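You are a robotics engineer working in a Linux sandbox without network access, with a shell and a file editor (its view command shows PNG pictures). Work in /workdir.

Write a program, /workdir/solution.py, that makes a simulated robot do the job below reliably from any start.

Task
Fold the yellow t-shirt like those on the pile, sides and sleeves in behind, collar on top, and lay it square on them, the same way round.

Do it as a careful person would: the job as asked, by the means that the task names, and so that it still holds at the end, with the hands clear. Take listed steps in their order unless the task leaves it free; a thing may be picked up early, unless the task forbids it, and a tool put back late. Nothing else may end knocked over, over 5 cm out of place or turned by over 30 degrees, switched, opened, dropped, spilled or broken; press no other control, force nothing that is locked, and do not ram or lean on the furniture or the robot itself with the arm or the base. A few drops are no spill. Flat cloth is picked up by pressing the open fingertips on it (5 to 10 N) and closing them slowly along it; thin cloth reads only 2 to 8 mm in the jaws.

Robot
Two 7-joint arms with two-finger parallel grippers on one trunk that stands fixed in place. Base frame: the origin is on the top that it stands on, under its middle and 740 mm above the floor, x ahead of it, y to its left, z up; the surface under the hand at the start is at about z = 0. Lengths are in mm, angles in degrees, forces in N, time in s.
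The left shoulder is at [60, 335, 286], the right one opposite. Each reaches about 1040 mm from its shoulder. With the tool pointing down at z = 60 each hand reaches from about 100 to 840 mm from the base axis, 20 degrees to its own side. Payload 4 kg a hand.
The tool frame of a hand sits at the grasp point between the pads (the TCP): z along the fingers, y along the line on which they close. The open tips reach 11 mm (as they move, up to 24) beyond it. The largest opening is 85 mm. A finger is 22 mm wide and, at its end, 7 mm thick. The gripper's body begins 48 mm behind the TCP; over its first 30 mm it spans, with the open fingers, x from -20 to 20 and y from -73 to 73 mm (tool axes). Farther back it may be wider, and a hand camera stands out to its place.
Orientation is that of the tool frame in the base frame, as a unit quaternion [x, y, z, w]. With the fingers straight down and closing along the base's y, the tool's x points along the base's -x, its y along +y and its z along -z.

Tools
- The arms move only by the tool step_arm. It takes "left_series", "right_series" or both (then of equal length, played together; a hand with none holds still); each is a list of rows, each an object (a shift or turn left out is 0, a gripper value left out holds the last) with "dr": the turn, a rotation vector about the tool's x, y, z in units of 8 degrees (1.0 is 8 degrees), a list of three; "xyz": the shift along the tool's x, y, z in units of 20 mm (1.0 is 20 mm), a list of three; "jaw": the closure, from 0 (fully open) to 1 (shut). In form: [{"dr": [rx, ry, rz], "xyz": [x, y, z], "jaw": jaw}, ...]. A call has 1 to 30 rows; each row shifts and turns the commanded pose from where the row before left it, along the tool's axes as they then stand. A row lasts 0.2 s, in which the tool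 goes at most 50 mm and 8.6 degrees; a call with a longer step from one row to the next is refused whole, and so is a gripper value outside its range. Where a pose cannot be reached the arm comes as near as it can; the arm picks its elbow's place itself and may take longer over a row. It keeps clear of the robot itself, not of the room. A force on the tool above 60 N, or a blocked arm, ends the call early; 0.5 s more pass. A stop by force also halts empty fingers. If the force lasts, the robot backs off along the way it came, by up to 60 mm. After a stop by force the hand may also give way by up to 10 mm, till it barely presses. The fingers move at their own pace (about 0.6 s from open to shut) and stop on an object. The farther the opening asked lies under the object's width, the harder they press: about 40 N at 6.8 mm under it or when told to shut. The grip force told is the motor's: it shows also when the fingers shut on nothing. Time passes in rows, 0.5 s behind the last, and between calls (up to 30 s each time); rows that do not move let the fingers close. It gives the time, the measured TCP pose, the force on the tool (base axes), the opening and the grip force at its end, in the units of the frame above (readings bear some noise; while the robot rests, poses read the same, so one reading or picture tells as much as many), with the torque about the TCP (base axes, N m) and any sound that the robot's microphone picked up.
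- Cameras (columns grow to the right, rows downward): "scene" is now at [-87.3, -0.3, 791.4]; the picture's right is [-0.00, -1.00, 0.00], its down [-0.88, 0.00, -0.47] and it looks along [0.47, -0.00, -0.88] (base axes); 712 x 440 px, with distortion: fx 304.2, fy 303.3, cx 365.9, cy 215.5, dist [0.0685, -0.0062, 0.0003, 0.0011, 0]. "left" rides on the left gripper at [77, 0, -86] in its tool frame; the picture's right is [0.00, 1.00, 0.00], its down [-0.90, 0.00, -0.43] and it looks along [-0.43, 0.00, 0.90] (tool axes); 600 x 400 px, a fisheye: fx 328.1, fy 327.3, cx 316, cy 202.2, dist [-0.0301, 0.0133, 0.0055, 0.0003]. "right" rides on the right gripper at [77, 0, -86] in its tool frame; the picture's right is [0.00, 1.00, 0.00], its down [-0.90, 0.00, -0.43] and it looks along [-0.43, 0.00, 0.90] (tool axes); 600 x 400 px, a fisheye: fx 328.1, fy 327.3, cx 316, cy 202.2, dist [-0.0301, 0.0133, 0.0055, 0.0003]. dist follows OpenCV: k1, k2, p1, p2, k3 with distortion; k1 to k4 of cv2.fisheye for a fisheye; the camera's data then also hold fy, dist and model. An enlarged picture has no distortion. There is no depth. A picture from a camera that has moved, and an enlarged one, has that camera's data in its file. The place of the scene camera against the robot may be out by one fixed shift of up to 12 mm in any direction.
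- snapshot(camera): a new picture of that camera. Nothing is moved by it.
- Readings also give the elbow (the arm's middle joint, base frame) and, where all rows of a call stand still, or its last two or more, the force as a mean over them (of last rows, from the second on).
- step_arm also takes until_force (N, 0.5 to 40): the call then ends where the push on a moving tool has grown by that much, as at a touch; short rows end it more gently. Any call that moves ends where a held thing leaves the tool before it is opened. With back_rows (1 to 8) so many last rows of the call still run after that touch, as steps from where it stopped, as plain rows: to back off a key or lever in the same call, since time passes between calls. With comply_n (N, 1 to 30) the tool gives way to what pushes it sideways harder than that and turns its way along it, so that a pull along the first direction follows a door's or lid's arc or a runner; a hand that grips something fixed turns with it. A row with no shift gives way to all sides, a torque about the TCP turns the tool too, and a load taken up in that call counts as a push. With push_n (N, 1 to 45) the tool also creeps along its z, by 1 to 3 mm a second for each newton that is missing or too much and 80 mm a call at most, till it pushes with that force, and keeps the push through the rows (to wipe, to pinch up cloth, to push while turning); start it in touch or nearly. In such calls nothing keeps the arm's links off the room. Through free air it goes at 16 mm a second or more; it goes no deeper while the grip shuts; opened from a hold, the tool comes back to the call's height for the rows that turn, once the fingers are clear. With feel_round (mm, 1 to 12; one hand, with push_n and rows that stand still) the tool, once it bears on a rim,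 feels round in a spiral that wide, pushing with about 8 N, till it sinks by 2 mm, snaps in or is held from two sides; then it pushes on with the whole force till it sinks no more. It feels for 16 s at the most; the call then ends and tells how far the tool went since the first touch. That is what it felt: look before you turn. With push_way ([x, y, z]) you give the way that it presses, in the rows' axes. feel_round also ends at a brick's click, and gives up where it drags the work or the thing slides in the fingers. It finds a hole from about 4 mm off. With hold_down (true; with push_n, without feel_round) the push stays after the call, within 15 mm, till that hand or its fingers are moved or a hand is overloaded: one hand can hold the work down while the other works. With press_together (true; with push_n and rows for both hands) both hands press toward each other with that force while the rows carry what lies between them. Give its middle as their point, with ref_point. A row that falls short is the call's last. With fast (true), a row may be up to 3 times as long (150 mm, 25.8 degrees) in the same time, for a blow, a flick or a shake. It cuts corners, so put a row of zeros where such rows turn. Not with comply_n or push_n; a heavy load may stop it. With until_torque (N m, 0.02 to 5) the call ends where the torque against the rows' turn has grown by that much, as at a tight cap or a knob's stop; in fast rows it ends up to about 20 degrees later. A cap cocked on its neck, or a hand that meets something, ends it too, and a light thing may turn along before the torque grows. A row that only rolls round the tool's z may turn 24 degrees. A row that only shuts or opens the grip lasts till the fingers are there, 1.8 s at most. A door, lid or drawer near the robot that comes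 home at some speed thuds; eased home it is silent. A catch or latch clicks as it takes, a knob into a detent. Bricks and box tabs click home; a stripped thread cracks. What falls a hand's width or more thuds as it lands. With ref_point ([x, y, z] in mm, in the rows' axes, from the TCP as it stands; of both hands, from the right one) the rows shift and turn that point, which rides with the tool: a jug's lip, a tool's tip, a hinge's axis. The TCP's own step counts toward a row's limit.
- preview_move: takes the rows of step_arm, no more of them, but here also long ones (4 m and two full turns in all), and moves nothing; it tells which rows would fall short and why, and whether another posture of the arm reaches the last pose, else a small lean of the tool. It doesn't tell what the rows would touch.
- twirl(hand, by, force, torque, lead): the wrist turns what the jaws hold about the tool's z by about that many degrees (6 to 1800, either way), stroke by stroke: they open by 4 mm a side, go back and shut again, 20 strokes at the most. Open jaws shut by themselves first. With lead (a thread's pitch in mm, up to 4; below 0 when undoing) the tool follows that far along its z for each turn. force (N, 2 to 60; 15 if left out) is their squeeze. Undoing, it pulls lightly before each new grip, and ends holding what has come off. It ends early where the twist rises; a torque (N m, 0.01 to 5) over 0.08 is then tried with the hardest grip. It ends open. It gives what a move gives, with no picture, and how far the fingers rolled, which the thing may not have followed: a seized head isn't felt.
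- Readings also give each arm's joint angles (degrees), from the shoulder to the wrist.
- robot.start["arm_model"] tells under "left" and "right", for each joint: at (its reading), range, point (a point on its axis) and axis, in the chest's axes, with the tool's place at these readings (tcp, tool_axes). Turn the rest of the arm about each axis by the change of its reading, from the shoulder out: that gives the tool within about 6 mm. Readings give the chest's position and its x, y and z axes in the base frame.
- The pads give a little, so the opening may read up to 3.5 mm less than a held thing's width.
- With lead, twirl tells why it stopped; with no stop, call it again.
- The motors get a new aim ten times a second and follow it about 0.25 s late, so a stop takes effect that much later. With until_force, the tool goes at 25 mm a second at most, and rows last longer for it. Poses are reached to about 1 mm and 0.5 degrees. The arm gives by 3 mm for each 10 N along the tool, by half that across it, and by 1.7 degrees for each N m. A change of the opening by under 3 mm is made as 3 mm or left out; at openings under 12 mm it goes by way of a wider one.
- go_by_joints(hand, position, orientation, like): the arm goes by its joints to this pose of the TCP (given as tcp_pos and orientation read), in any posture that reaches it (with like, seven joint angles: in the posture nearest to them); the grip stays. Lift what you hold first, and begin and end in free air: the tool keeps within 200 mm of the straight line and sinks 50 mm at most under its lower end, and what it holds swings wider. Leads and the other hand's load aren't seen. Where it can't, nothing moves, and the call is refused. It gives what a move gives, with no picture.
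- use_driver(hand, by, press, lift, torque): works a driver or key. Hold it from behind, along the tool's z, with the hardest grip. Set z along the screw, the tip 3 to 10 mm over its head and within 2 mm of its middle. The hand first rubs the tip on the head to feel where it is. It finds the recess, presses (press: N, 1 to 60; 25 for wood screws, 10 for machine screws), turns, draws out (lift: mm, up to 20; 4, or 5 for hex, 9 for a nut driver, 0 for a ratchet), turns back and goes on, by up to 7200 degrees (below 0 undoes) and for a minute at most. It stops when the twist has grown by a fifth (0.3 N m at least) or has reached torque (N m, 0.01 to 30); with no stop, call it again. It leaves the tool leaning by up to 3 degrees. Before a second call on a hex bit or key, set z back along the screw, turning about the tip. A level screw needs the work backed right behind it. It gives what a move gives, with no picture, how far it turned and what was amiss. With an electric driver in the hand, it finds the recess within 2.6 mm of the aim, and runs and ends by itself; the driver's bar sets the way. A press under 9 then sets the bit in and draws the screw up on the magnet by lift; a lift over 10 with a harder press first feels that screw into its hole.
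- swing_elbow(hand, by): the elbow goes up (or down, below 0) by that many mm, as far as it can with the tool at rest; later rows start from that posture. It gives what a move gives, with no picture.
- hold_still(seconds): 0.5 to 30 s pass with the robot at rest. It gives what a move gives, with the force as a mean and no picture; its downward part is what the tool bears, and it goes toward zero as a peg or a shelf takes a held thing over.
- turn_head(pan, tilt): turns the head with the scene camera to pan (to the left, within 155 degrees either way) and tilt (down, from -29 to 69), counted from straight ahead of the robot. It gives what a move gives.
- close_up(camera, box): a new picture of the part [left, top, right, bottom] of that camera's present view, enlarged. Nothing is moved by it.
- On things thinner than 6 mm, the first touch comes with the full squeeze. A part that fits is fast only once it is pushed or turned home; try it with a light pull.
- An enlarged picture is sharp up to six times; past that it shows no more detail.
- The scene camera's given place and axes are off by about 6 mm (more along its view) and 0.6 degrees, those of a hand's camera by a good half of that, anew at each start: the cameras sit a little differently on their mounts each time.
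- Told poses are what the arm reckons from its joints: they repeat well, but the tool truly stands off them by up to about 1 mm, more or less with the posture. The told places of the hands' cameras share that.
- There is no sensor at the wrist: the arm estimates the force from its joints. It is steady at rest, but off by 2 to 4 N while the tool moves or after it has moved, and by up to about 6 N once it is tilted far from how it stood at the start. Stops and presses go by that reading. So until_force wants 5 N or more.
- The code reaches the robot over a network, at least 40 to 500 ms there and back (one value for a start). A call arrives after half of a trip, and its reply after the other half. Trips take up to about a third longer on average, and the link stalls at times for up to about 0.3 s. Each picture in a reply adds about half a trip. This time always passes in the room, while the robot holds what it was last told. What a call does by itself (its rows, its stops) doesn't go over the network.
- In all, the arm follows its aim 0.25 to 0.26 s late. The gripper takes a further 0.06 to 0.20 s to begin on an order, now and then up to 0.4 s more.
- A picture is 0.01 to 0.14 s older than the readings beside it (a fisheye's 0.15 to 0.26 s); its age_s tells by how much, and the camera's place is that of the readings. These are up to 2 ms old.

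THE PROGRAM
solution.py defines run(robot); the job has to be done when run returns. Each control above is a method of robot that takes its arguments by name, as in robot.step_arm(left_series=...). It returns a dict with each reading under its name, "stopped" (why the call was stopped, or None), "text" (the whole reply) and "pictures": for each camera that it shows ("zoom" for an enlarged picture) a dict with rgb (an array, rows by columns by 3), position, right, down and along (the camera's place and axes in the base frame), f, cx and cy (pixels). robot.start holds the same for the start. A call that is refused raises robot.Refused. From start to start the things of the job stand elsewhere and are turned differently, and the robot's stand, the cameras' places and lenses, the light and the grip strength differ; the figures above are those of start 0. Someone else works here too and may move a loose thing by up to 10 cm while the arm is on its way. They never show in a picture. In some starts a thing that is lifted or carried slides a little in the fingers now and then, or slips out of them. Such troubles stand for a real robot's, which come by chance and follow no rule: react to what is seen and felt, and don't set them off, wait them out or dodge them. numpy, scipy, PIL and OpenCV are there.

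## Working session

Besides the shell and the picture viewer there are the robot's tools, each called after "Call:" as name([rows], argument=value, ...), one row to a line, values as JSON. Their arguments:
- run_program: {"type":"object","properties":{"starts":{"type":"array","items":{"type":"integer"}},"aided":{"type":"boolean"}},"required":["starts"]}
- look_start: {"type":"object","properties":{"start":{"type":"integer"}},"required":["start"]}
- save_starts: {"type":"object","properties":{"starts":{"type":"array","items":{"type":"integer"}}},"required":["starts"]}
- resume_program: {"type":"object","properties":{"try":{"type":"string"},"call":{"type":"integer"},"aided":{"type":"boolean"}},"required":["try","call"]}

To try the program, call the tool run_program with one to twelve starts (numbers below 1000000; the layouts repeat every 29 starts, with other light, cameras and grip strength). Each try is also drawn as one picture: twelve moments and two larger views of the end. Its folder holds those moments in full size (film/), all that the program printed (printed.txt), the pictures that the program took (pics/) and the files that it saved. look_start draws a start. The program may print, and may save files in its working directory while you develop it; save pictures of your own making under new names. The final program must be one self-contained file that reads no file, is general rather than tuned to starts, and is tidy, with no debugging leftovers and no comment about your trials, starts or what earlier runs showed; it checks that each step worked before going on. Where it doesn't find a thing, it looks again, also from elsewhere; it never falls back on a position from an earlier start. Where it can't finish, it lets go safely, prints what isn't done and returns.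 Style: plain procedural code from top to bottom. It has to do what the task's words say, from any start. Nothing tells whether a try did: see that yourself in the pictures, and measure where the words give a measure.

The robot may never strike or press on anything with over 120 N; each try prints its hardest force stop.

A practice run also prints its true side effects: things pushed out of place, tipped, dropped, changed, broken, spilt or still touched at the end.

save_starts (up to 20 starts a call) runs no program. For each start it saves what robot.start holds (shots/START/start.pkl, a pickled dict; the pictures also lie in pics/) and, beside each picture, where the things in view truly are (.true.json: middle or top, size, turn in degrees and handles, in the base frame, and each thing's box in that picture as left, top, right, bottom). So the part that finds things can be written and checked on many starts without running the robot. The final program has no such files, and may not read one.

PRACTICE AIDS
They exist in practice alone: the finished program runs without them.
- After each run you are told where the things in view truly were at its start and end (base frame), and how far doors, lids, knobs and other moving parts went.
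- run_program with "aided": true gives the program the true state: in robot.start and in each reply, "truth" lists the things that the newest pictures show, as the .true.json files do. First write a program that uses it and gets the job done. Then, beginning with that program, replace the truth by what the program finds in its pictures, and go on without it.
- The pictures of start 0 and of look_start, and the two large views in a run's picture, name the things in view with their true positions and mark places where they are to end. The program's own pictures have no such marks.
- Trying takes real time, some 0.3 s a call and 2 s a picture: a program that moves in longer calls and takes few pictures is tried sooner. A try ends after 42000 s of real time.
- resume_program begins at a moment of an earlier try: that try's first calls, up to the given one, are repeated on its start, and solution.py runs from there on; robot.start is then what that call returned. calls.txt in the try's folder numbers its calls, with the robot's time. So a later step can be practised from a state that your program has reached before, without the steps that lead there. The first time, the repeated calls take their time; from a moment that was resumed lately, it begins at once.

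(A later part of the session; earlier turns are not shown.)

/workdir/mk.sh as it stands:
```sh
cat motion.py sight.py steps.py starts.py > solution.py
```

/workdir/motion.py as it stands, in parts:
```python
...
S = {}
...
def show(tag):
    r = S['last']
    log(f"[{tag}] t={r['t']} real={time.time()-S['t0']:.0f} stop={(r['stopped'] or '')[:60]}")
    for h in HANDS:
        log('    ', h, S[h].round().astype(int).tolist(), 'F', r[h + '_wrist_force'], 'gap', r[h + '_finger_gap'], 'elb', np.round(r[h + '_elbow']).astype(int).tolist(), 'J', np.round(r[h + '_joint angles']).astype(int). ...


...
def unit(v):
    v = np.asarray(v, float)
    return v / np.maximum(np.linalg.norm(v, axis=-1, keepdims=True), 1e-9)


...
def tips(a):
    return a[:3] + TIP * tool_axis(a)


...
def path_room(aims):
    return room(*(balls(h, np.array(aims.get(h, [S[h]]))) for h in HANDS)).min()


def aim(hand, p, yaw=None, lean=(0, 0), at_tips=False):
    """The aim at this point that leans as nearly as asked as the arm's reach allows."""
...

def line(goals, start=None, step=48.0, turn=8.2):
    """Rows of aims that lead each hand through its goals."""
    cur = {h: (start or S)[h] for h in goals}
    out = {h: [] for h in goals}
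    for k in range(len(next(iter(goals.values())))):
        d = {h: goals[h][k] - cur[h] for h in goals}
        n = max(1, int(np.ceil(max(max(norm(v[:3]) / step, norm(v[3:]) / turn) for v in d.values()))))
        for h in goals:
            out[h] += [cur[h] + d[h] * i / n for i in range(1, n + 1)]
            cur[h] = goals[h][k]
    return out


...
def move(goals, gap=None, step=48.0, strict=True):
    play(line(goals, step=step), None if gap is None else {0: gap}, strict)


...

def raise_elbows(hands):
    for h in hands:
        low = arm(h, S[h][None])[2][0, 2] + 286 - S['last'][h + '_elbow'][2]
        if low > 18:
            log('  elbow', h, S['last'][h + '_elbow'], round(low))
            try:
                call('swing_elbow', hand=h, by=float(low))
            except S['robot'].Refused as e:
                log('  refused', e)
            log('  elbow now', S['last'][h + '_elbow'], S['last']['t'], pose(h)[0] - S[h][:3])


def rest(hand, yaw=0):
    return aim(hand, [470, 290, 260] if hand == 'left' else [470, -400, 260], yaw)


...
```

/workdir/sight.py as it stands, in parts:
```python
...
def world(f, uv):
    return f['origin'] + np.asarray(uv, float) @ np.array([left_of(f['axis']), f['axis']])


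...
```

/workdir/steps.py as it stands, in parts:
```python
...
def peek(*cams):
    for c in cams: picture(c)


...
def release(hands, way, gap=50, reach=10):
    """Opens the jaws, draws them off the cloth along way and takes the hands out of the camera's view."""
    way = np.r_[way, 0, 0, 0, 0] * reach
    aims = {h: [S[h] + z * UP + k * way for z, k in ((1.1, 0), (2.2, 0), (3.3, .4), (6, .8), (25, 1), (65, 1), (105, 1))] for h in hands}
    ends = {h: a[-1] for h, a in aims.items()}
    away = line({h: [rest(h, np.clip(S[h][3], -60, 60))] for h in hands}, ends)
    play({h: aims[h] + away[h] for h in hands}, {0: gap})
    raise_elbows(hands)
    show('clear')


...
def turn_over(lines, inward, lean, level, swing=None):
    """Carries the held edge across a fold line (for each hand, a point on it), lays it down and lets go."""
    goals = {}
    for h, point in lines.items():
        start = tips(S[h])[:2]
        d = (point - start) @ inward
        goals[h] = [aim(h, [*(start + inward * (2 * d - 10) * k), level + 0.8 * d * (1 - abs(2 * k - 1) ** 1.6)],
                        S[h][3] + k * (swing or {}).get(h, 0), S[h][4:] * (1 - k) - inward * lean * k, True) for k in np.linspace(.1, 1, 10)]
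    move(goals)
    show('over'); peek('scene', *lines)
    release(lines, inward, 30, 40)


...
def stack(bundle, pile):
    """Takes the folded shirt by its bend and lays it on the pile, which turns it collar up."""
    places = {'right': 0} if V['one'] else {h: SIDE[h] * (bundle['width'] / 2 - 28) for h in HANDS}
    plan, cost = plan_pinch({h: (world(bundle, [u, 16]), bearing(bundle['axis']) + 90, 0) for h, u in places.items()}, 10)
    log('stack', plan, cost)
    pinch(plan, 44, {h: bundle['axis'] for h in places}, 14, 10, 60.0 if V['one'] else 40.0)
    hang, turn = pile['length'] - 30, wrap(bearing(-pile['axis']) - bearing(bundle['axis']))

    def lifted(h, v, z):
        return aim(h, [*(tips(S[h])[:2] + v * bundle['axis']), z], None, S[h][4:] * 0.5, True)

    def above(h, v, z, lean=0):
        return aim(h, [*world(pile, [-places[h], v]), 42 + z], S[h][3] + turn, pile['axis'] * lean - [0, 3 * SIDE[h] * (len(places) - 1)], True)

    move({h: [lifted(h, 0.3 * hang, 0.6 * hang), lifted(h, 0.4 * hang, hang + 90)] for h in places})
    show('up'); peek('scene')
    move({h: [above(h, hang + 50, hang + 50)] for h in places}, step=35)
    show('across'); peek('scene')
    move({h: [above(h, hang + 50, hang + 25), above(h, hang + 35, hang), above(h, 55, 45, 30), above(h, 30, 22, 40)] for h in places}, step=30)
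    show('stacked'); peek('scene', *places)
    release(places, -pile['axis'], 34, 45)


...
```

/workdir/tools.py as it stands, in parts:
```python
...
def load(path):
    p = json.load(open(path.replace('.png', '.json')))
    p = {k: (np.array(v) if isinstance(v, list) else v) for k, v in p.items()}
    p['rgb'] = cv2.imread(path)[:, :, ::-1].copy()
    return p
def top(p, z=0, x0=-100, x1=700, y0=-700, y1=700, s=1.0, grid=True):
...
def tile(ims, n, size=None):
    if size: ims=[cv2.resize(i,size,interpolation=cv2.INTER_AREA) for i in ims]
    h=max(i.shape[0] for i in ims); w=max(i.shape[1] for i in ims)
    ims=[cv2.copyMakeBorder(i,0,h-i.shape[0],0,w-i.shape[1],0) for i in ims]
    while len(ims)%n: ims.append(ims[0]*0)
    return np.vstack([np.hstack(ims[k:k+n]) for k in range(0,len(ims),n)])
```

```bash
cd /workdir; python - <<'E'
s=open('motion.py').read()
s=s.replace('''def line(goals,''','''def course(hands, place, stages):
    """Goals for place(hand, stage) = (fingertips, yaw, lean); the hands lean apart where they would come too close."""
    goals = {h: [] for h in hands}
    for stage in stages:
        wish = {h: place(h, stage) for h in hands}
        middle = np.mean([w[0][:2] for w in wish.values()], 0)
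        for apart in range(0, 31, 3):
            aims = {h: aim(h, p, yaw, lean + apart * unit(middle - p[:2]), True) for h, (p, yaw, lean) in wish.items()}
            if len(aims) == 1 or path_room({h: [a] for h, a in aims.items()}) > 20:
                break
        for h in hands:
            goals[h].append(aims[h])
    return goals


def line(goals,''')
open('motion.py','w').write(s)
s=open('steps.py').read()
a=s.index("    way = np.r_[way, 0, 0, 0, 0] * reach"); b=s.index("    raise_elbows(hands)\n    show('clear')")
s=s[:a]+'''    def place(h, stage):
        out, up, upright = stage
        return tips(S[h]) + np.r_[np.multiply(way, reach * out), up], S[h][3], S[h][4:] * (1 - upright)

    goals = course(hands, place, [(0, 1.1, 0), (0, 2.2, 0), (.4, 3.3, 0), (.8, 6, 0), (1, 25, 0), (1, 115, .4)])
    move({h: goals[h] + [rest(h, np.clip(S[h][3], -60, 60))] for h in hands}, gap)
'''+s[b:]
a=s.index("    goals = {}\n    for h, point in lines.items()"); b=s.index("    show('over')")
s=s[:a]+'''    def place(h, k):
        start = tips(S[h])[:2]
        d = (lines[h] - start) @ inward
        return (np.r_[start + inward * (2 * d - 10) * k, level + 0.8 * d * (1 - abs(2 * k - 1) ** 1.6)],
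                S[h][3] + k * (swing or {}).get(h, 0), S[h][4:] * (1 - k) - inward * lean * k)

    move(course(lines, place, np.linspace(.1, 1, 10)))
'''+s[b:]
a=s.index("    def lifted(h, v, z):"); b=s.index("    show('stacked')")
s=s[:a]+'''    def lifted(h, stage):
        return np.r_[tips(S[h])[:2] + stage[0] * bundle['axis'], stage[1]], S[h][3], S[h][4:] * 0.5

    def above(h, stage):
        v, z, lean = stage
        return np.r_[world(pile, [-places[h], v]), 42 + z], plan[h][3] + turn, pile['axis'] * lean

    move(course(places, lifted, [(0.3 * hang, 0.6 * hang), (0.4 * hang, hang + 90)]))
    show('up'); peek('scene')
    move(course(places, above, [(hang + 50, hang + 50, 0)]), step=35)
    show('across'); peek('scene')
    move(course(places, above, [(hang + 50, hang + 25, 0), (hang + 35, hang, 0), (55, 45, 30), (30, 22, 40)]), step=30)
'''+s[b:]
open('steps.py','w').write(s)
E
sh mk.sh; for n in 0 1 2 3 4 5 7 9 12 15 18 22; do echo == $n; python fake2.py $n 2>&1 | grep -E 'bow|TIGHT|STRAIN|POST|Error|Trace|TROUBLE|stacked|^\[over|^up|^stack' | cut -c1-60 | tr '\n' ';'; echo; done
```

```text
== 0
{'bow': 0, 'cone': 0, 'lean': 35, 'one': False};[over] t=71.4 real=6 stop=;[over] t=85.3 real=7 stop=;up {'left': array([175.9,  82. ,  25. ,  90.1,  -0. ,   0. ];[over] t=99.8 real=7 stop=;stack {'left': array([377.9,  73.8,  25. ,  90.1,   0. ,  -5;[stacked] t=118.3 real=8 stop=;
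== 1
{'bow': 25, 'cone': 0, 'lean': 35, 'one': True};[over] t=74.1 real=6 stop=;[over] t=87.8 real=6 stop=;up {'left': array([180.9, 107.7,  25. , -89.9,  -0. ,   0. ];[over] t=102.5 real=7 stop=;stack {'right': array([382. ,  36.5,  25. ,  90. ,   0. ,   ;[stacked] t=123.0 real=7 stop=;
== 2
{'bow': 0, 'cone': 1, 'lean': 0, 'one': True};[over] t=74.2 real=6 stop=;[over] t=90.1 real=7 stop=;up {'left': array([137. ,  82.2,  25. ,  90. ,  -0. ,   0. ];[over] t=105.6 real=7 stop=;stack {'right': array([338.1,  10.2,  25. ,  90.1,  -0. ,   ;[stacked] t=126.3 real=8 stop=;
== 3
{'bow': 25, 'cone': 1, 'lean': 35, 'one': False};[over] t=75.7 real=6 stop=;[over] t=91.2 real=6 stop=;up {'left': array([194. , 151.4,  25. , -90. ,  -0. ,  10. ];[over] t=105.9 real=7 stop=;stack {'left': array([394.4, 141.7,  25. , -89.5,   0.1, -10;[stacked] t=124.8 real=8 stop=;
== 4
{'bow': 0, 'cone': 0, 'lean': 35, 'one': False};[over] t=72.8 real=6 stop=;[over] t=86.7 real=6 stop=;up {'left': array([136.9,  81.4,  25. ,  90.1,  -0. ,   0. ];[over] t=101.0 real=7 stop=;stack {'left': array([338.8,  72.9,  25. ,  90.2,  -0. ,   0;  POST left -19.0;  POST left -18.0;[stacked] t=119.7 real=8 stop=;
== 5
{'bow': 25, 'cone': 0, 'lean': 0, 'one': True};[over] t=72.5 real=6 stop=;[over] t=86.4 real=6 stop=;up {'left': array([171. ,  81.8,  25. ,  90. ,   0. ,   0. ];[over] t=100.7 real=7 stop=;stack {'right': array([373. ,  10.5,  25. ,  90. ,   0. ,   ;[stacked] t=121.2 real=7 stop=;
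== 7
{'bow': 0, 'cone': 1, 'lean': 35, 'one': True};[over] t=74.6 real=6 stop=;[over] t=90.1 real=7 stop=;up {'left': array([193.7, 159.4,  25. , -89.8,  -0. ,  10. ];[over] t=104.8 real=7 stop=;stack {'right': array([395. ,  86.8,  25. ,  90.7,  -0. ,   ;[stacked] t=125.5 real=8 stop=;
== 9
{'bow': 25, 'cone': 1, 'lean': 35, 'one': False};[over] t=74.9 real=6 stop=;[over] t=90.8 real=7 stop=;up {'left': array([137. , 101. ,  25. , -70. ,  -1.7,   4.7];  STRAIN right 20.0;[over] t=105.3 real=7 stop=;stack {'left': array([339.2,  92.3,  25. , -90.1,  -0. , -10;[stacked] t=124.0 real=8 stop=;
== 12
{'bow': 0, 'cone': 0, 'lean': 0, 'one': False};[over] t=73.8 real=6 stop=;[over] t=87.9 real=6 stop=;up {'left': array([137. , 115.4,  25. ,  90. ,   0. ,   5. ];  STRAIN right 16.0;  STRAIN left 18.0;  STRAIN right 16.0;[over] t=102.4 real=6 stop=;stack {'left': array([339. , 106.4,  25. ,  90. ,   0. ,   0;[stacked] t=121.3 real=7 stop=;
== 15
{'bow': 25, 'cone': 0, 'lean': 35, 'one': True};[over] t=71.7 real=6 stop=;[over] t=85.6 real=6 stop=;up {'left': array([171.9,  81.8,  25. ,  90.1,  -0. ,   0. ];[over] t=99.9 real=7 stop=;stack {'right': array([374. ,  10.7,  25. ,  90.1,  -0. ,   ;[stacked] t=120.4 real=7 stop=;
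== 18
{'bow': 0, 'cone': 1, 'lean': 35, 'one': True};[over] t=73.0 real=5 stop=;[over] t=88.9 real=6 stop=;up {'left': array([136.9,  82.2,  25. ,  90.1,  -0. ,   0. ];[over] t=104.4 real=6 stop=;stack {'right': array([339. ,  10.2,  25. ,  90.2,  -0. ,   ;[stacked] t=125.1 real=7 stop=;
== 22
{'bow': 25, 'cone': 1, 'lean': 0, 'one': False};[over] t=75.9 real=6 stop=;[over] t=91.6 real=7 stop=;up {'left': array([186. , 145.9,  25. , -90. ,  -0. ,   5. ];  STRAIN left 20.0;  STRAIN left 18.0;[over] t=106.3 real=7 stop=;stack {'left': array([387.2, 137.4,  25. , -90.2,  -0. , -10;[stacked] t=125.2 real=8 stop=;
```

```bash
cd /workdir; sed -i 's/\[(hang + 50, hang + 50, 0)\]/[(hang + 50, hang + 50, 22)]/; s/(hang + 50, hang + 25, 0), (hang + 35, hang, 0), (55, 45, 30)/(hang + 50, hang + 25, 22), (hang + 35, hang, 22), (55, 45, 34)/' steps.py; sh mk.sh; for n in 4 9; do python fake2.py $n 2>&1 | tail -12; done; rm -f log.txt
```

```text
[up] t=112.9 real=7 stop=
     left [433, 73, 302, 90, 5, 0]
     right [433, -47, 302, -90, 5, 3]
[across] t=116.6 real=7 stop=
     left [178, -364, 301, 90, -20, -22]
     right [178, -498, 303, -90, -22, 0]
[stacked] t=119.7 real=7 stop=
     left [386, -362, 84, 90, -18, -30]
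     right [393, -500, 82, -90, -40, 0]
[clear] t=124.6 real=7 stop=
     left [470, 290, 260, 60, 0, 0]
     right [470, -400, 260, -60, 0, 0]
[up] t=117.4 real=8 stop=
     left [432, 90, 300, -90, 5, -11]
     right [432, -32, 300, -90, 5, 13]
[across] t=120.7 real=8 stop=
     left [171, -271, 300, -88, -22, -10]
     right [175, -404, 300, -88, -22, 8]
[stacked] t=123.8 real=8 stop=
     left [380, -261, 84, -88, -30, -19]
     right [387, -394, 82, -88, -40, -1]
[clear] t=128.3 real=8 stop=
     left [470, 290, 260, -60, 0, 0]
     right [470, -400, 260, -60, 0, 0]
```

Call:
run_program(starts=[0,1,2,3,4,5,7,9,12,15,18,22], aided=true)

```text
start 0: the program ran to its end; ended at 139 s after 51 calls; force stops 0; side effects: none; picture: runs/010_start0/film.png
truly, at the start (base frame, mm): yellow t-shirt middle [316.0, -20.0, 26.0], its own corners (two of the hem, then the upper outer ends) [[299.0, -13.0, 1.0], [329.0, -72.0, 1.0], [348.0, -110.0, 5.0], [255.0, 57.0, 1.0]], the middle of its top edge [309.0, -135.0, 1.0], 24% lying open; folded red t-shirt middle [345.0, -381.0, 31.0], turned 91.0 degrees; folded teal t-shirt middle [335.0, -385.0, 10.0], turned 89.0 degrees
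truly, at the end (base frame, mm): yellow t-shirt middle [379.0, 19.0, 5.0], its own corners (two of the hem, then the upper outer ends) [[164.0, -140.0, 6.0], [158.0, 155.0, 4.0], [512.0, 152.0, 2.0], [516.0, -147.0, 13.0]], the middle of its top edge [570.0, 37.0, 0.0], 83% lying open; folded red t-shirt middle [345.0, -381.0, 31.0], turned 91.0 degrees; folded teal t-shirt middle [335.0, -385.0, 10.0], turned 89.0 degrees

start 1: the program ran to its end; ended at 69 s after 32 calls; force stops 0; side effects: tee is still touched; picture: runs/010_start1/film.png
truly, at the start (base frame, mm): yellow t-shirt middle [212.0, 24.0, 26.0], its own corners (two of the hem, then the upper outer ends) [[193.0, 25.0, 1.0], [243.0, -19.0, 1.0], [275.0, -47.0, 5.0], [127.0, 74.0, 1.0]], the middle of its top edge [248.0, -85.0, 1.0], 24% lying open; folded red t-shirt middle [345.0, -331.0, 31.0], turned 91.0 degrees; folded teal t-shirt middle [335.0, -335.0, 10.0], turned 89.0 degrees
truly, at the end (base frame, mm): yellow t-shirt middle [481.0, 217.0, 205.0], its own corners (two of the hem, then the upper outer ends) [[471.0, 240.0, 466.0], [417.0, 247.0, 205.0], [507.0, 299.0, 1.0], [414.0, 220.0, 141.0]], the middle of its top edge [464.0, 271.0, 58.0], 11% lying open

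start 2: the program ran to its end; ended at 104 s after 48 calls; force stops 0; side effects: none; picture: runs/010_start2/film.png
truly, at the start (base frame, mm): yellow t-shirt middle [198.0, -53.0, 26.0], its own corners (two of the hem, then the upper outer ends) [[179.0, -55.0, 1.0], [234.0, -93.0, 1.0], [269.0, -116.0, 5.0], [107.0, -15.0, 1.0]], the middle of its top edge [247.0, -158.0, 1.0], 24% lying open; folded red t-shirt middle [295.0, -431.0, 31.0], turned 91.0 degrees; folded teal t-shirt middle [285.0, -435.0, 10.0], turned 89.0 degrees
truly, at the end (base frame, mm): yellow t-shirt middle [339.0, 16.0, 4.0], its own corners (two of the hem, then the upper outer ends) [[116.0, -141.0, 4.0], [117.0, 155.0, 2.0], [475.0, 131.0, 1.0], [447.0, -201.0, 12.0]], the middle of its top edge [528.0, 33.0, -11.0], 86% lying open; folded red t-shirt middle [295.0, -431.0, 31.0], turned 91.0 degrees; folded teal t-shirt middle [285.0, -435.0, 10.0], turned 89.0 degrees

start 3: the program ran to its end; ended at 266 s after 109 calls; force stops 0; side effects: none; picture: runs/010_start3/film.png
truly, at the start (base frame, mm): yellow t-shirt middle [279.0, 152.0, 26.0], its own corners (two of the hem, then the upper outer ends) [[263.0, 162.0, 1.0], [285.0, 99.0, 1.0], [300.0, 60.0, 5.0], [228.0, 237.0, 1.0]], the middle of its top edge [258.0, 39.0, 1.0], 24% lying open; folded red t-shirt middle [345.0, -281.0, 31.0], turned 91.0 degrees; folded teal t-shirt middle [335.0, -285.0, 10.0], turned 89.0 degrees
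truly, at the end (base frame, mm): yellow t-shirt middle [354.0, -283.0, 52.0], its own corners (two of the hem, then the upper outer ends) [[300.0, -371.0, 43.0], [259.0, -187.0, 34.0], [333.0, -269.0, 66.0], [300.0, -324.0, 60.0]], the middle of its top edge [238.0, -258.0, 43.0], 33% lying open; folded red t-shirt middle [345.0, -281.0, 31.0], turned 91.0 degrees; folded teal t-shirt middle [335.0, -285.0, 10.0], turned 89.0 degrees

start 4: the program ran to its end; ended at 117 s after 39 calls; force stops 0; side effects: none; picture: runs/010_start4/film.png
truly, at the start (base frame, mm): yellow t-shirt middle [191.0, -75.0, 26.0], its own corners (two of the hem, then the upper outer ends) [[172.0, -71.0, 1.0], [214.0, -123.0, 1.0], [241.0, -156.0, 5.0], [115.0, -12.0, 1.0]], the middle of its top edge [207.0, -189.0, 1.0], 24% lying open; folded red t-shirt middle [295.0, -431.0, 31.0], turned 91.0 degrees; folded teal t-shirt middle [285.0, -435.0, 10.0], turned 89.0 degrees
truly, at the end (base frame, mm): yellow t-shirt middle [315.0, 37.0, 5.0], its own corners (two of the hem, then the upper outer ends) [[117.0, -148.0, 3.0], [150.0, 145.0, 12.0], [422.0, 156.0, 6.0], [468.0, -159.0, 13.0]], the middle of its top edge [499.0, 94.0, 2.0], 80% lying open; folded red t-shirt middle [295.0, -431.0, 31.0], turned 91.0 degrees; folded teal t-shirt middle [285.0, -435.0, 10.0], turned 89.0 degrees

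start 5: the program ran to its end; ended at 210 s after 96 calls; force stops 0; side effects: none; picture: runs/010_start5/film.png
truly, at the start (base frame, mm): yellow t-shirt middle [238.0, -9.0, 26.0], its own corners (two of the hem, then the upper outer ends) [[223.0, 3.0, 1.0], [236.0, -63.0, 1.0], [244.0, -104.0, 5.0], [200.0, 82.0, 1.0]], the middle of its top edge [199.0, -118.0, 1.0], 23% lying open; folded red t-shirt middle [345.0, -381.0, 31.0], turned 91.0 degrees; folded teal t-shirt middle [335.0, -385.0, 10.0], turned 89.0 degrees
truly, at the end (base frame, mm): yellow t-shirt middle [343.0, -382.0, 60.0], its own corners (two of the hem, then the upper outer ends) [[233.0, -438.0, 58.0], [272.0, -325.0, 43.0], [242.0, -337.0, 52.0], [348.0, -370.0, 53.0]], the middle of its top edge [277.0, -372.0, 69.0], 26% lying open; folded red t-shirt middle [345.0, -381.0, 31.0], turned 91.0 degrees; folded teal t-shirt middle [335.0, -385.0, 10.0], turned 89.0 degrees

start 7: the program ran to its end; ended at 232 s after 90 calls; force stops 0; side effects: none; picture: runs/010_start7/film.png
truly, at the start (base frame, mm): yellow t-shirt middle [305.0, 137.0, 26.0], its own corners (two of the hem, then the upper outer ends) [[287.0, 143.0, 1.0], [322.0, 86.0, 1.0], [344.0, 51.0, 5.0], [237.0, 209.0, 1.0]], the middle of its top edge [307.0, 22.0, 1.0], 24% lying open; folded red t-shirt middle [345.0, -281.0, 31.0], turned 91.0 degrees; folded teal t-shirt middle [335.0, -285.0, 10.0], turned 89.0 degrees
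truly, at the end (base frame, mm): yellow t-shirt middle [283.0, -279.0, 50.0], its own corners (two of the hem, then the upper outer ends) [[258.0, -290.0, 51.0], [446.0, -356.0, 52.0], [224.0, -241.0, 37.0], [220.0, -236.0, 10.0]], the middle of its top edge [180.0, -215.0, 2.0], 30% lying open; folded red t-shirt middle [345.0, -281.0, 31.0], turned 91.0 degrees; folded teal t-shirt middle [335.0, -285.0, 10.0], turned 89.0 degrees

start 9: the program ran to its end; ended at 78 s after 32 calls; force stops 0; side effects: tee is still touched; picture: runs/010_start9/film.png
truly, at the start (base frame, mm): yellow t-shirt middle [211.0, 107.0, 26.0], its own corners (two of the hem, then the upper outer ends) [[195.0, 117.0, 1.0], [217.0, 54.0, 1.0], [232.0, 15.0, 5.0], [160.0, 192.0, 1.0]], the middle of its top edge [190.0, -6.0, 1.0], 24% lying open; folded red t-shirt middle [295.0, -331.0, 31.0], turned 91.0 degrees; folded teal t-shirt middle [285.0, -335.0, 10.0], turned 89.0 degrees
truly, at the end (base frame, mm): yellow t-shirt middle [475.0, 230.0, 198.0], its own corners (two of the hem, then the upper outer ends) [[473.0, 236.0, 468.0], [444.0, 239.0, 191.0], [534.0, 326.0, -4.0], [408.0, 189.0, 140.0]], the middle of its top edge [426.0, 273.0, 49.0], 12% lying open

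start 12: the program ran to its end; ended at 78 s after 34 calls; force stops 0; side effects: tee is still touched; picture: runs/010_start12/film.png
truly, at the start (base frame, mm): yellow t-shirt middle [207.0, 59.0, 26.0], its own corners (two of the hem, then the upper outer ends) [[188.0, 59.0, 1.0], [239.0, 16.0, 1.0], [271.0, -11.0, 5.0], [121.0, 107.0, 1.0]], the middle of its top edge [245.0, -50.0, 1.0], 24% lying open; folded red t-shirt middle [295.0, -331.0, 31.0], turned 91.0 degrees; folded teal t-shirt middle [285.0, -335.0, 10.0], turned 89.0 degrees
truly, at the end (base frame, mm): yellow t-shirt middle [471.0, 307.0, 202.0], its own corners (two of the hem, then the upper outer ends) [[469.0, 280.0, 471.0], [437.0, 301.0, 192.0], [534.0, 398.0, 2.0], [416.0, 378.0, 165.0]], the middle of its top edge [435.0, 329.0, 49.0], 15% lying open

start 15: the program ran to its end; ended at 80 s after 32 calls; force stops 0; side effects: tee is still touched; picture: runs/010_start15/film.png
truly, at the start (base frame, mm): yellow t-shirt middle [355.0, -18.0, 26.0], its own corners (two of the hem, then the upper outer ends) [[341.0, -5.0, 1.0], [349.0, -72.0, 1.0], [355.0, -113.0, 5.0], [324.0, 75.0, 1.0]], the middle of its top edge [309.0, -124.0, 1.0], 24% lying open; folded red t-shirt middle [345.0, -381.0, 31.0], turned 91.0 degrees; folded teal t-shirt middle [335.0, -385.0, 10.0], turned 89.0 degrees
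truly, at the end (base frame, mm): yellow t-shirt middle [474.0, 191.0, 190.0], its own corners (two of the hem, then the upper outer ends) [[472.0, 220.0, 464.0], [498.0, 245.0, 184.0], [543.0, 256.0, 1.0], [404.0, 130.0, 152.0]], the middle of its top edge [413.0, 225.0, 37.0], 12% lying open

start 18: the program ran to its end; ended at 138 s after 64 calls; force stops 0; side effects: tee is still touched; picture: runs/010_start18/film.png
truly, at the start (base frame, mm): yellow t-shirt middle [189.0, 5.0, 26.0], its own corners (two of the hem, then the upper outer ends) [[173.0, 16.0, 1.0], [192.0, -48.0, 1.0], [205.0, -88.0, 5.0], [143.0, 93.0, 1.0]], the middle of its top edge [161.0, -106.0, 1.0], 24% lying open; folded red t-shirt middle [295.0, -431.0, 31.0], turned 91.0 degrees; folded teal t-shirt middle [285.0, -435.0, 10.0], turned 89.0 degrees
truly, at the end (base frame, mm): yellow t-shirt middle [351.0, 50.0, 8.0], its own corners (two of the hem, then the upper outer ends) [[131.0, -32.0, 26.0], [137.0, 36.0, 22.0], [473.0, 119.0, 14.0], [467.0, 78.0, 21.0]], the middle of its top edge [530.0, 82.0, -24.0], 49% lying open; folded red t-shirt middle [295.0, -431.0, 31.0], turned 91.0 degrees; folded teal t-shirt middle [285.0, -435.0, 10.0], turned 89.0 degrees

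start 22: the program ran to its end; ended at 228 s after 94 calls; force stops 0; side effects: none; picture: runs/010_start22/film.png
truly, at the start (base frame, mm): yellow t-shirt middle [273.0, 94.0, 26.0], its own corners (two of the hem, then the upper outer ends) [[258.0, 106.0, 1.0], [271.0, 40.0, 1.0], [279.0, -1.0, 5.0], [236.0, 185.0, 1.0]], the middle of its top edge [234.0, -15.0, 1.0], 24% lying open; folded red t-shirt middle [345.0, -281.0, 31.0], turned 91.0 degrees; folded teal t-shirt middle [335.0, -285.0, 10.0], turned 89.0 degrees
truly, at the end (base frame, mm): yellow t-shirt middle [360.0, -286.0, 55.0], its own corners (two of the hem, then the upper outer ends) [[260.0, -386.0, 35.0], [283.0, -192.0, 43.0], [319.0, -214.0, 54.0], [317.0, -265.0, 57.0]], the middle of its top edge [249.0, -276.0, 43.0], 32% lying open; folded red t-shirt middle [345.0, -281.0, 31.0], turned 91.0 degrees; folded teal t-shirt middle [335.0, -285.0, 10.0], turned 89.0 degrees
```

```bash
cd /workdir; for d in $(ls -d runs/010* | sort -V); do echo "== $d $(head -1 $d/log.txt)"; grep -E 'chosen|OFF|TIGHT|STRAIN|MISS|MOVED|TROUBLE|flat\?|^sag|refused|^strip|^bundle' $d/log.txt | sed -E 's/np.float64//g; s/array//g; s/(chosen \w+).*/\1/' | cut -c1-210; grep -E '^\[' $d/log.txt | tail -1; done
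```

```text
== runs/010_start0 {'bow': 0, 'cone': 0, 'lean': 35, 'one': False}
chosen ends
sag -4.0 span 258
chosen side
sag 18.0 span 310
chosen hem
sag 14.0 span 270
  flat? {'origin': ([164.9,   4.7]), 'axis': ([1., 0.]), 'width': (283.59290193037674), 'length': (408.7353759241628)} 0.926 sleeves [(0.26), (0.32)]
chosen hem
sag 20.0 span 286
TROUBLE the shirt does not lie flat
[end] t=138.6 real=3160 stop=
== runs/010_start1 {'bow': 25, 'cone': 0, 'lean': 35, 'one': True}
chosen ends
sag 24.0 span 260
sag 4.0 span 274
chosen side
sag 30.0 span 302
sag 28.0 span 324
sag 28.0 span 343
  OFF 1 0 stopped in row 1 (right hand): the held thing left the tool; the commanded pose is now the measured one t: 68.7 | left_tcp_pos: [469.5, 215.8, 479.5] | left_orientation: [-0.705, 0.709, -0.023, 0.025]
TROUBLE stopped in row 1 (right hand): the held thing left the tool; the commanded pose is now the measured one
[end] t=68.7 real=1678 stop=stopped in row 1 (right hand): the held thing left the tool;
== runs/010_start2 {'bow': 0, 'cone': 1, 'lean': 0, 'one': True}
chosen ends
  STRAIN left 18.0
  STRAIN left 18.0
sag 44.0 span 250
sag 12.0 span 288
chosen side
sag 26.0 span 301
sag 24.0 span 318
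sag 22.0 span 333
sag 22.0 span 345
chosen hem
sag 18.0 span 282
  OFF 244 4 stopped in row 13 (left hand): the arm was blocked (upper arm on something outside); the commanded pose is now the measured one t: 103.5 | left_tcp_pos: [281.9, 215.9, 203.5] | left_orientation: [0.
TROUBLE stopped in row 13 (left hand): the arm was blocked (upper arm on something outside); the commanded pose is now the measured one
[end] t=103.5 real=2306 stop=stopped in row 13 (left hand): the arm was blocked (upper ar
== runs/010_start3 {'bow': 25, 'cone': 1, 'lean': 35, 'one': False}
chosen ends
  STRAIN left 16.0
  STRAIN left 16.0
sag 20.0 span 263
chosen ends
  MOVED?
sag 4.0 span 456
chosen hem
sag 16.0 span 264
  flat? {'origin': ([153.9,  78.4]), 'axis': ([1. , 0.1]), 'width': (282.47489167190304), 'length': (424.7046088765878)} 0.94 sleeves [(0.55), (0.38)]
chosen hem
sag 14.0 span 266
  flat? {'origin': ([162. ,  85.6]), 'axis': ([1., 0.]), 'width': (294.0171631174974), 'length': (420.6240070301392)} 0.96 sleeves [(0.6), (0.33)]
strip {'origin': ([164.7,  87.9]), 'axis': ([1., 0.]), 'width': (198.09344658651577), 'length': (412.388783035982)}
bundle {'origin': ([387.2, 105.7]), 'axis': ([ 1. , -0.2]), 'width': (217.315023500362), 'length': (207.61976507133573)}
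[clear] t=262.6 real=5039 stop=
== runs/010_start4 {'bow': 0, 'cone': 0, 'lean': 35, 'one': False}
chosen ends
sag 0.0 span 258
chosen side
sag 18.0 span 302
chosen hem
sag 22.0 span 291
  OFF 225 4 stopped in row 14 (left hand): the arm was blocked (upper arm on something outside); the commanded pose is now the measured one t: 116.6 | left_tcp_pos: [296.9, 222.6, 208.1] | left_orientation: [0.
TROUBLE stopped in row 14 (left hand): the arm was blocked (upper arm on something outside); the commanded pose is now the measured one
[end] t=116.6 real=2719 stop=stopped in row 14 (left hand): the arm was blocked (upper ar
== runs/010_start5 {'bow': 25, 'cone': 0, 'lean': 0, 'one': True}
chosen ends
sag 4.0 span 264
chosen side
sag 20.0 span 315
chosen hem
sag 24.0 span 289
  flat? {'origin': ([155.7,   2.8]), 'axis': ([1. , 0.1]), 'width': (303.74954740575515), 'length': (408.34159285305117)} 0.947 sleeves [(0.33), (0.72)]
strip {'origin': ([152.8,  -1.6]), 'axis': ([1. , 0.1]), 'width': (205.20095250749372), 'length': (411.67707142392595)}
bundle {'origin': ([371.5,  37.2]), 'axis': ([1. , 0.1]), 'width': (215.22458668122715), 'length': (218.7220775293464)}
[clear] t=207.1 real=4013 stop=
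== runs/010_start7 {'bow': 0, 'cone': 1, 'lean': 35, 'one': True}
chosen ends
sag -10.0 span 267
chosen ends
sag 24.0 span 465
chosen hem
sag 6.0 span 285
  flat? {'origin': ([148.3,  87.7]), 'axis': ([1. , 0.1]), 'width': (308.3289801910481), 'length': (441.23471294515)} 0.986 sleeves [(0.35), (0.76)]
strip {'origin': ([149.7,  80.1]), 'axis': ([1. , 0.1]), 'width': (175.38042062117376), 'length': (438.0784406624356)}
MISSED
bundle {'origin': ([305.1, 144. ]), 'axis': ([ 1. , -0.2]), 'width': (168.53535153671157), 'length': (284.4596240299995)}
[clear] t=228.4 real=4261 stop=
== runs/010_start9 {'bow': 25, 'cone': 1, 'lean': 35, 'one': False}
chosen ends
sag 20.0 span 262
chosen side
sag 28.0 span 303
sag 26.0 span 322
sag 28.0 span 339
sag 26.0 span 358
  OFF 1 0 stopped in row 1 (right hand): the held thing left the tool; the commanded pose is now the measured one t: 77.6 | left_tcp_pos: [470.0, 215.7, 481.0] | left_orientation: [0.707, -0.706, 0.024, -0.027]
TROUBLE stopped in row 1 (right hand): the held thing left the tool; the commanded pose is now the measured one
[end] t=77.6 real=1998 stop=stopped in row 1 (right hand): the held thing left the tool;
== runs/010_start12 {'bow': 0, 'cone': 0, 'lean': 0, 'one': False}
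chosen ends
sag 22.0 span 253
sag 6.0 span 265
chosen side
sag 36.0 span 313
sag 46.0 span 342
sag 28.0 span 383
sag 38.0 span 402
  OFF 1 0 stopped in row 1 (right hand): the held thing left the tool; the commanded pose is now the measured one t: 78.2 | left_tcp_pos: [469.6, 259.0, 480.0] | left_orientation: [-0.707, 0.707, -0.024, 0.023]
TROUBLE stopped in row 1 (right hand): the held thing left the tool; the commanded pose is now the measured one
[end] t=78.2 real=2041 stop=stopped in row 1 (right hand): the held thing left the tool;
== runs/010_start15 {'bow': 25, 'cone': 0, 'lean': 35, 'one': True}
chosen ends
sag 10.0 span 264
chosen side
sag 28.0 span 311
sag 24.0 span 330
sag 24.0 span 344
sag 22.0 span 359
  OFF 2 0 stopped in row 1 (right hand): the held thing left the tool; the commanded pose is now the measured one t: 79.2 | left_tcp_pos: [470.7, 195.9, 480.6] | left_orientation: [0.707, -0.706, 0.023, -0.024]
TROUBLE stopped in row 1 (right hand): the held thing left the tool; the commanded pose is now the measured one
[end] t=79.2 real=2003 stop=stopped in row 1 (right hand): the held thing left the tool;
== runs/010_start18 {'bow': 0, 'cone': 1, 'lean': 35, 'one': True}
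chosen ends
sag 42.0 span 263
sag -4.0 span 299
chosen ends
sag 42.0 span 461
chosen hem
sag 22.0 span 283
  flat? {'origin': ([124.3,  20. ]), 'axis': ([1. , 0.1]), 'width': (309.32481937491656), 'length': (401.7460803025569)} 0.986 sleeves [(0.43), (0.81)]
  OFF 530 31 None t: 137.5 | left_tcp_pos: [136.0, -21.1, 39.1] | left_orientation: [0.918, -0.352, 0.063, 0.171] | left_wrist_force: [-0.1, 1.9, 0.1] | left_wrist_torque: [-0.29, -0.03, -0.11] | left_finger_ga
TROUBLE a hand fell short of its aim
[end] t=137.5 real=2758 stop=
== runs/010_start22 {'bow': 25, 'cone': 1, 'lean': 0, 'one': False}
chosen ends
sag 20.0 span 264
chosen side
sag 18.0 span 310
chosen hem
sag 14.0 span 286
  flat? {'origin': ([150.9,  62.7]), 'axis': ([1. , 0.1]), 'width': (308.92276930974424), 'length': (417.7546024034397)} 0.977 sleeves [(0.47), (0.71)]
strip {'origin': ([147.8,  54.1]), 'axis': ([1. , 0.1]), 'width': (182.08555217598158), 'length': (407.55781182258204)}
bundle {'origin': ([355.9,  82.5]), 'axis': ([1., 0.]), 'width': (196.33723681809596), 'length': (196.13680182263198)}
[clear] t=224.5 real=4630 stop=
```

```bash
cd /workdir; cat > seq.py <<'E'
"""seq.py run starts width [from] : all rectified zooms of each start, a row each"""
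import sys
from tools import *
run,starts,w=sys.argv[1],sys.argv[2].split(','),int(sys.argv[3]); a=int(sys.argv[4]) if len(sys.argv)>4 else 1
b=int(sys.argv[5]) if len(sys.argv)>5 else 99
rows=[]
for s in starts:
    fs=sorted(glob.glob(f'runs/{run}_start{s}/pics/*zoom.png'))[a:b]; r=[]
    for f in fs:
        im=top(load(f),z=5,x0=60,x1=620,y0=-340,y1=380); im=cv2.resize(im,(w,int(im.shape[0]*w/im.shape[1])),interpolation=cv2.INTER_AREA)
        t=f's{s} '+os.path.basename(f)[:3]; cv2.putText(im,t,(4,im.shape[0]-6),0,.5,(0,0,0),3);cv2.putText(im,t,(4,im.shape[0]-6),0,.5,(255,255,255),1); r.append(im)
    if r: rows.append(r)
n=max(map(len,rows))
cv2.imwrite('v/a.jpg',tile(sum([r+[r[0]*0]*(n-len(r)) for r in rows],[]),n),[1,88])
E
mv seq.py rowsof.py; python rowsof.py 010 3,5,7,22,18,0,2,4 240
```

```text
(no output)
```

View /workdir/v/a.jpg

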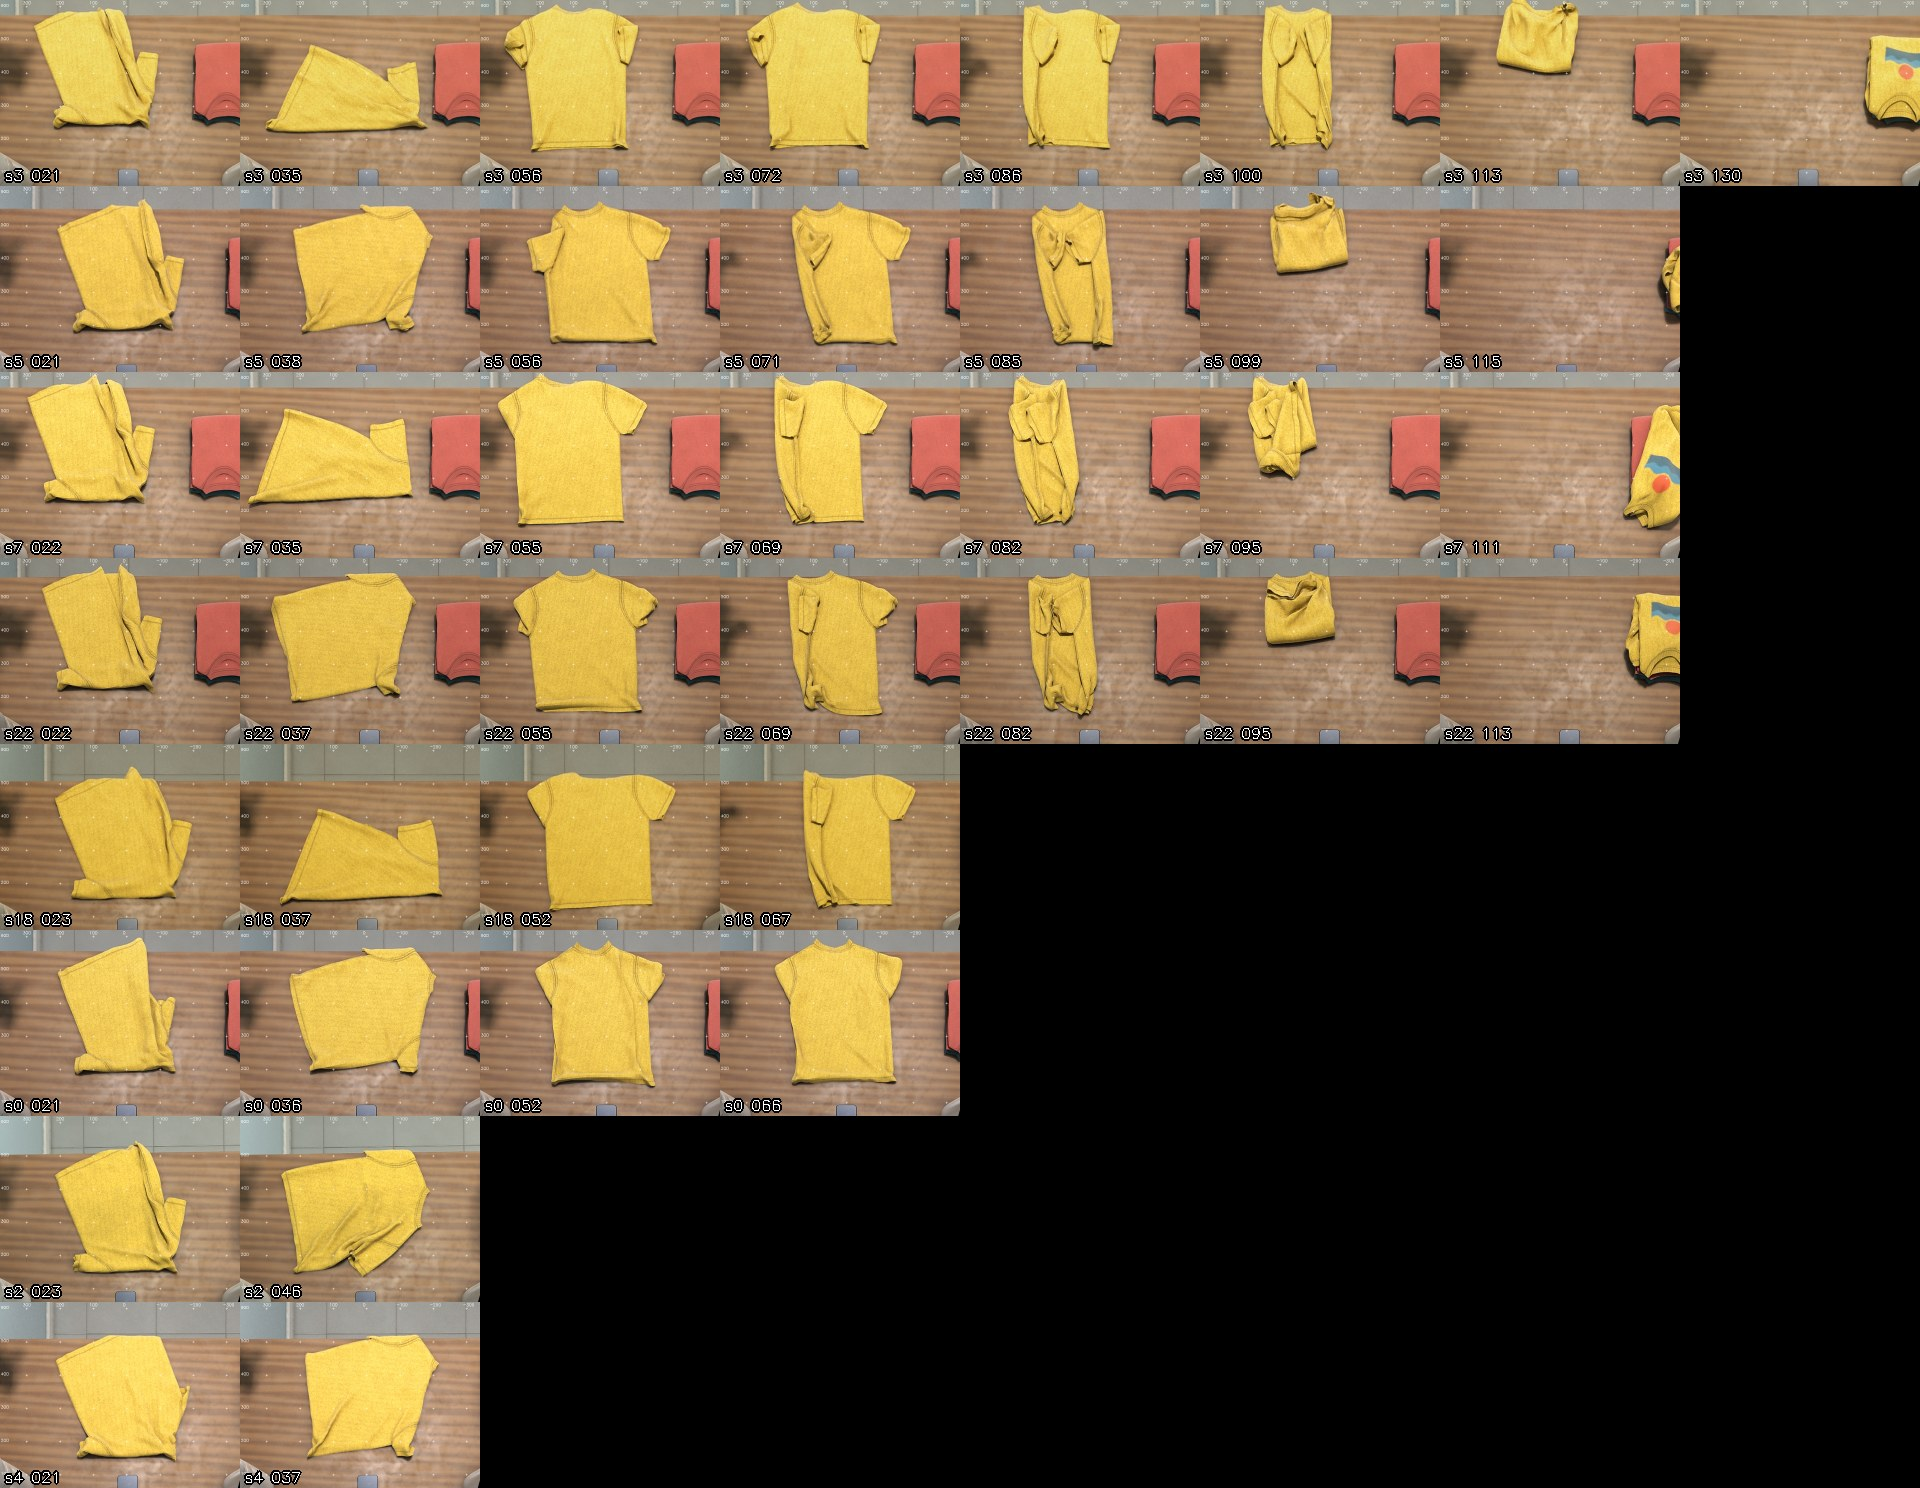

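```bash
cd /workdir; python rowsof.py 010 3,5,7,22 480 3 7; cp v/a.jpg v/b.jpg; python mont.py 4 480 '010_start3:right:-1' '010_start22:right:-1' '010_start5:right:-1' '010_start7:right:-1' '010_start3:scene:-3,-2,-1' '010_start3:right:-2' '010_start22:scene:-3,-2,-1' '010_start22:right:-2' '010_start5:scene:-3,-2,-1' '010_start5:right:-2'
```

```text
16
```

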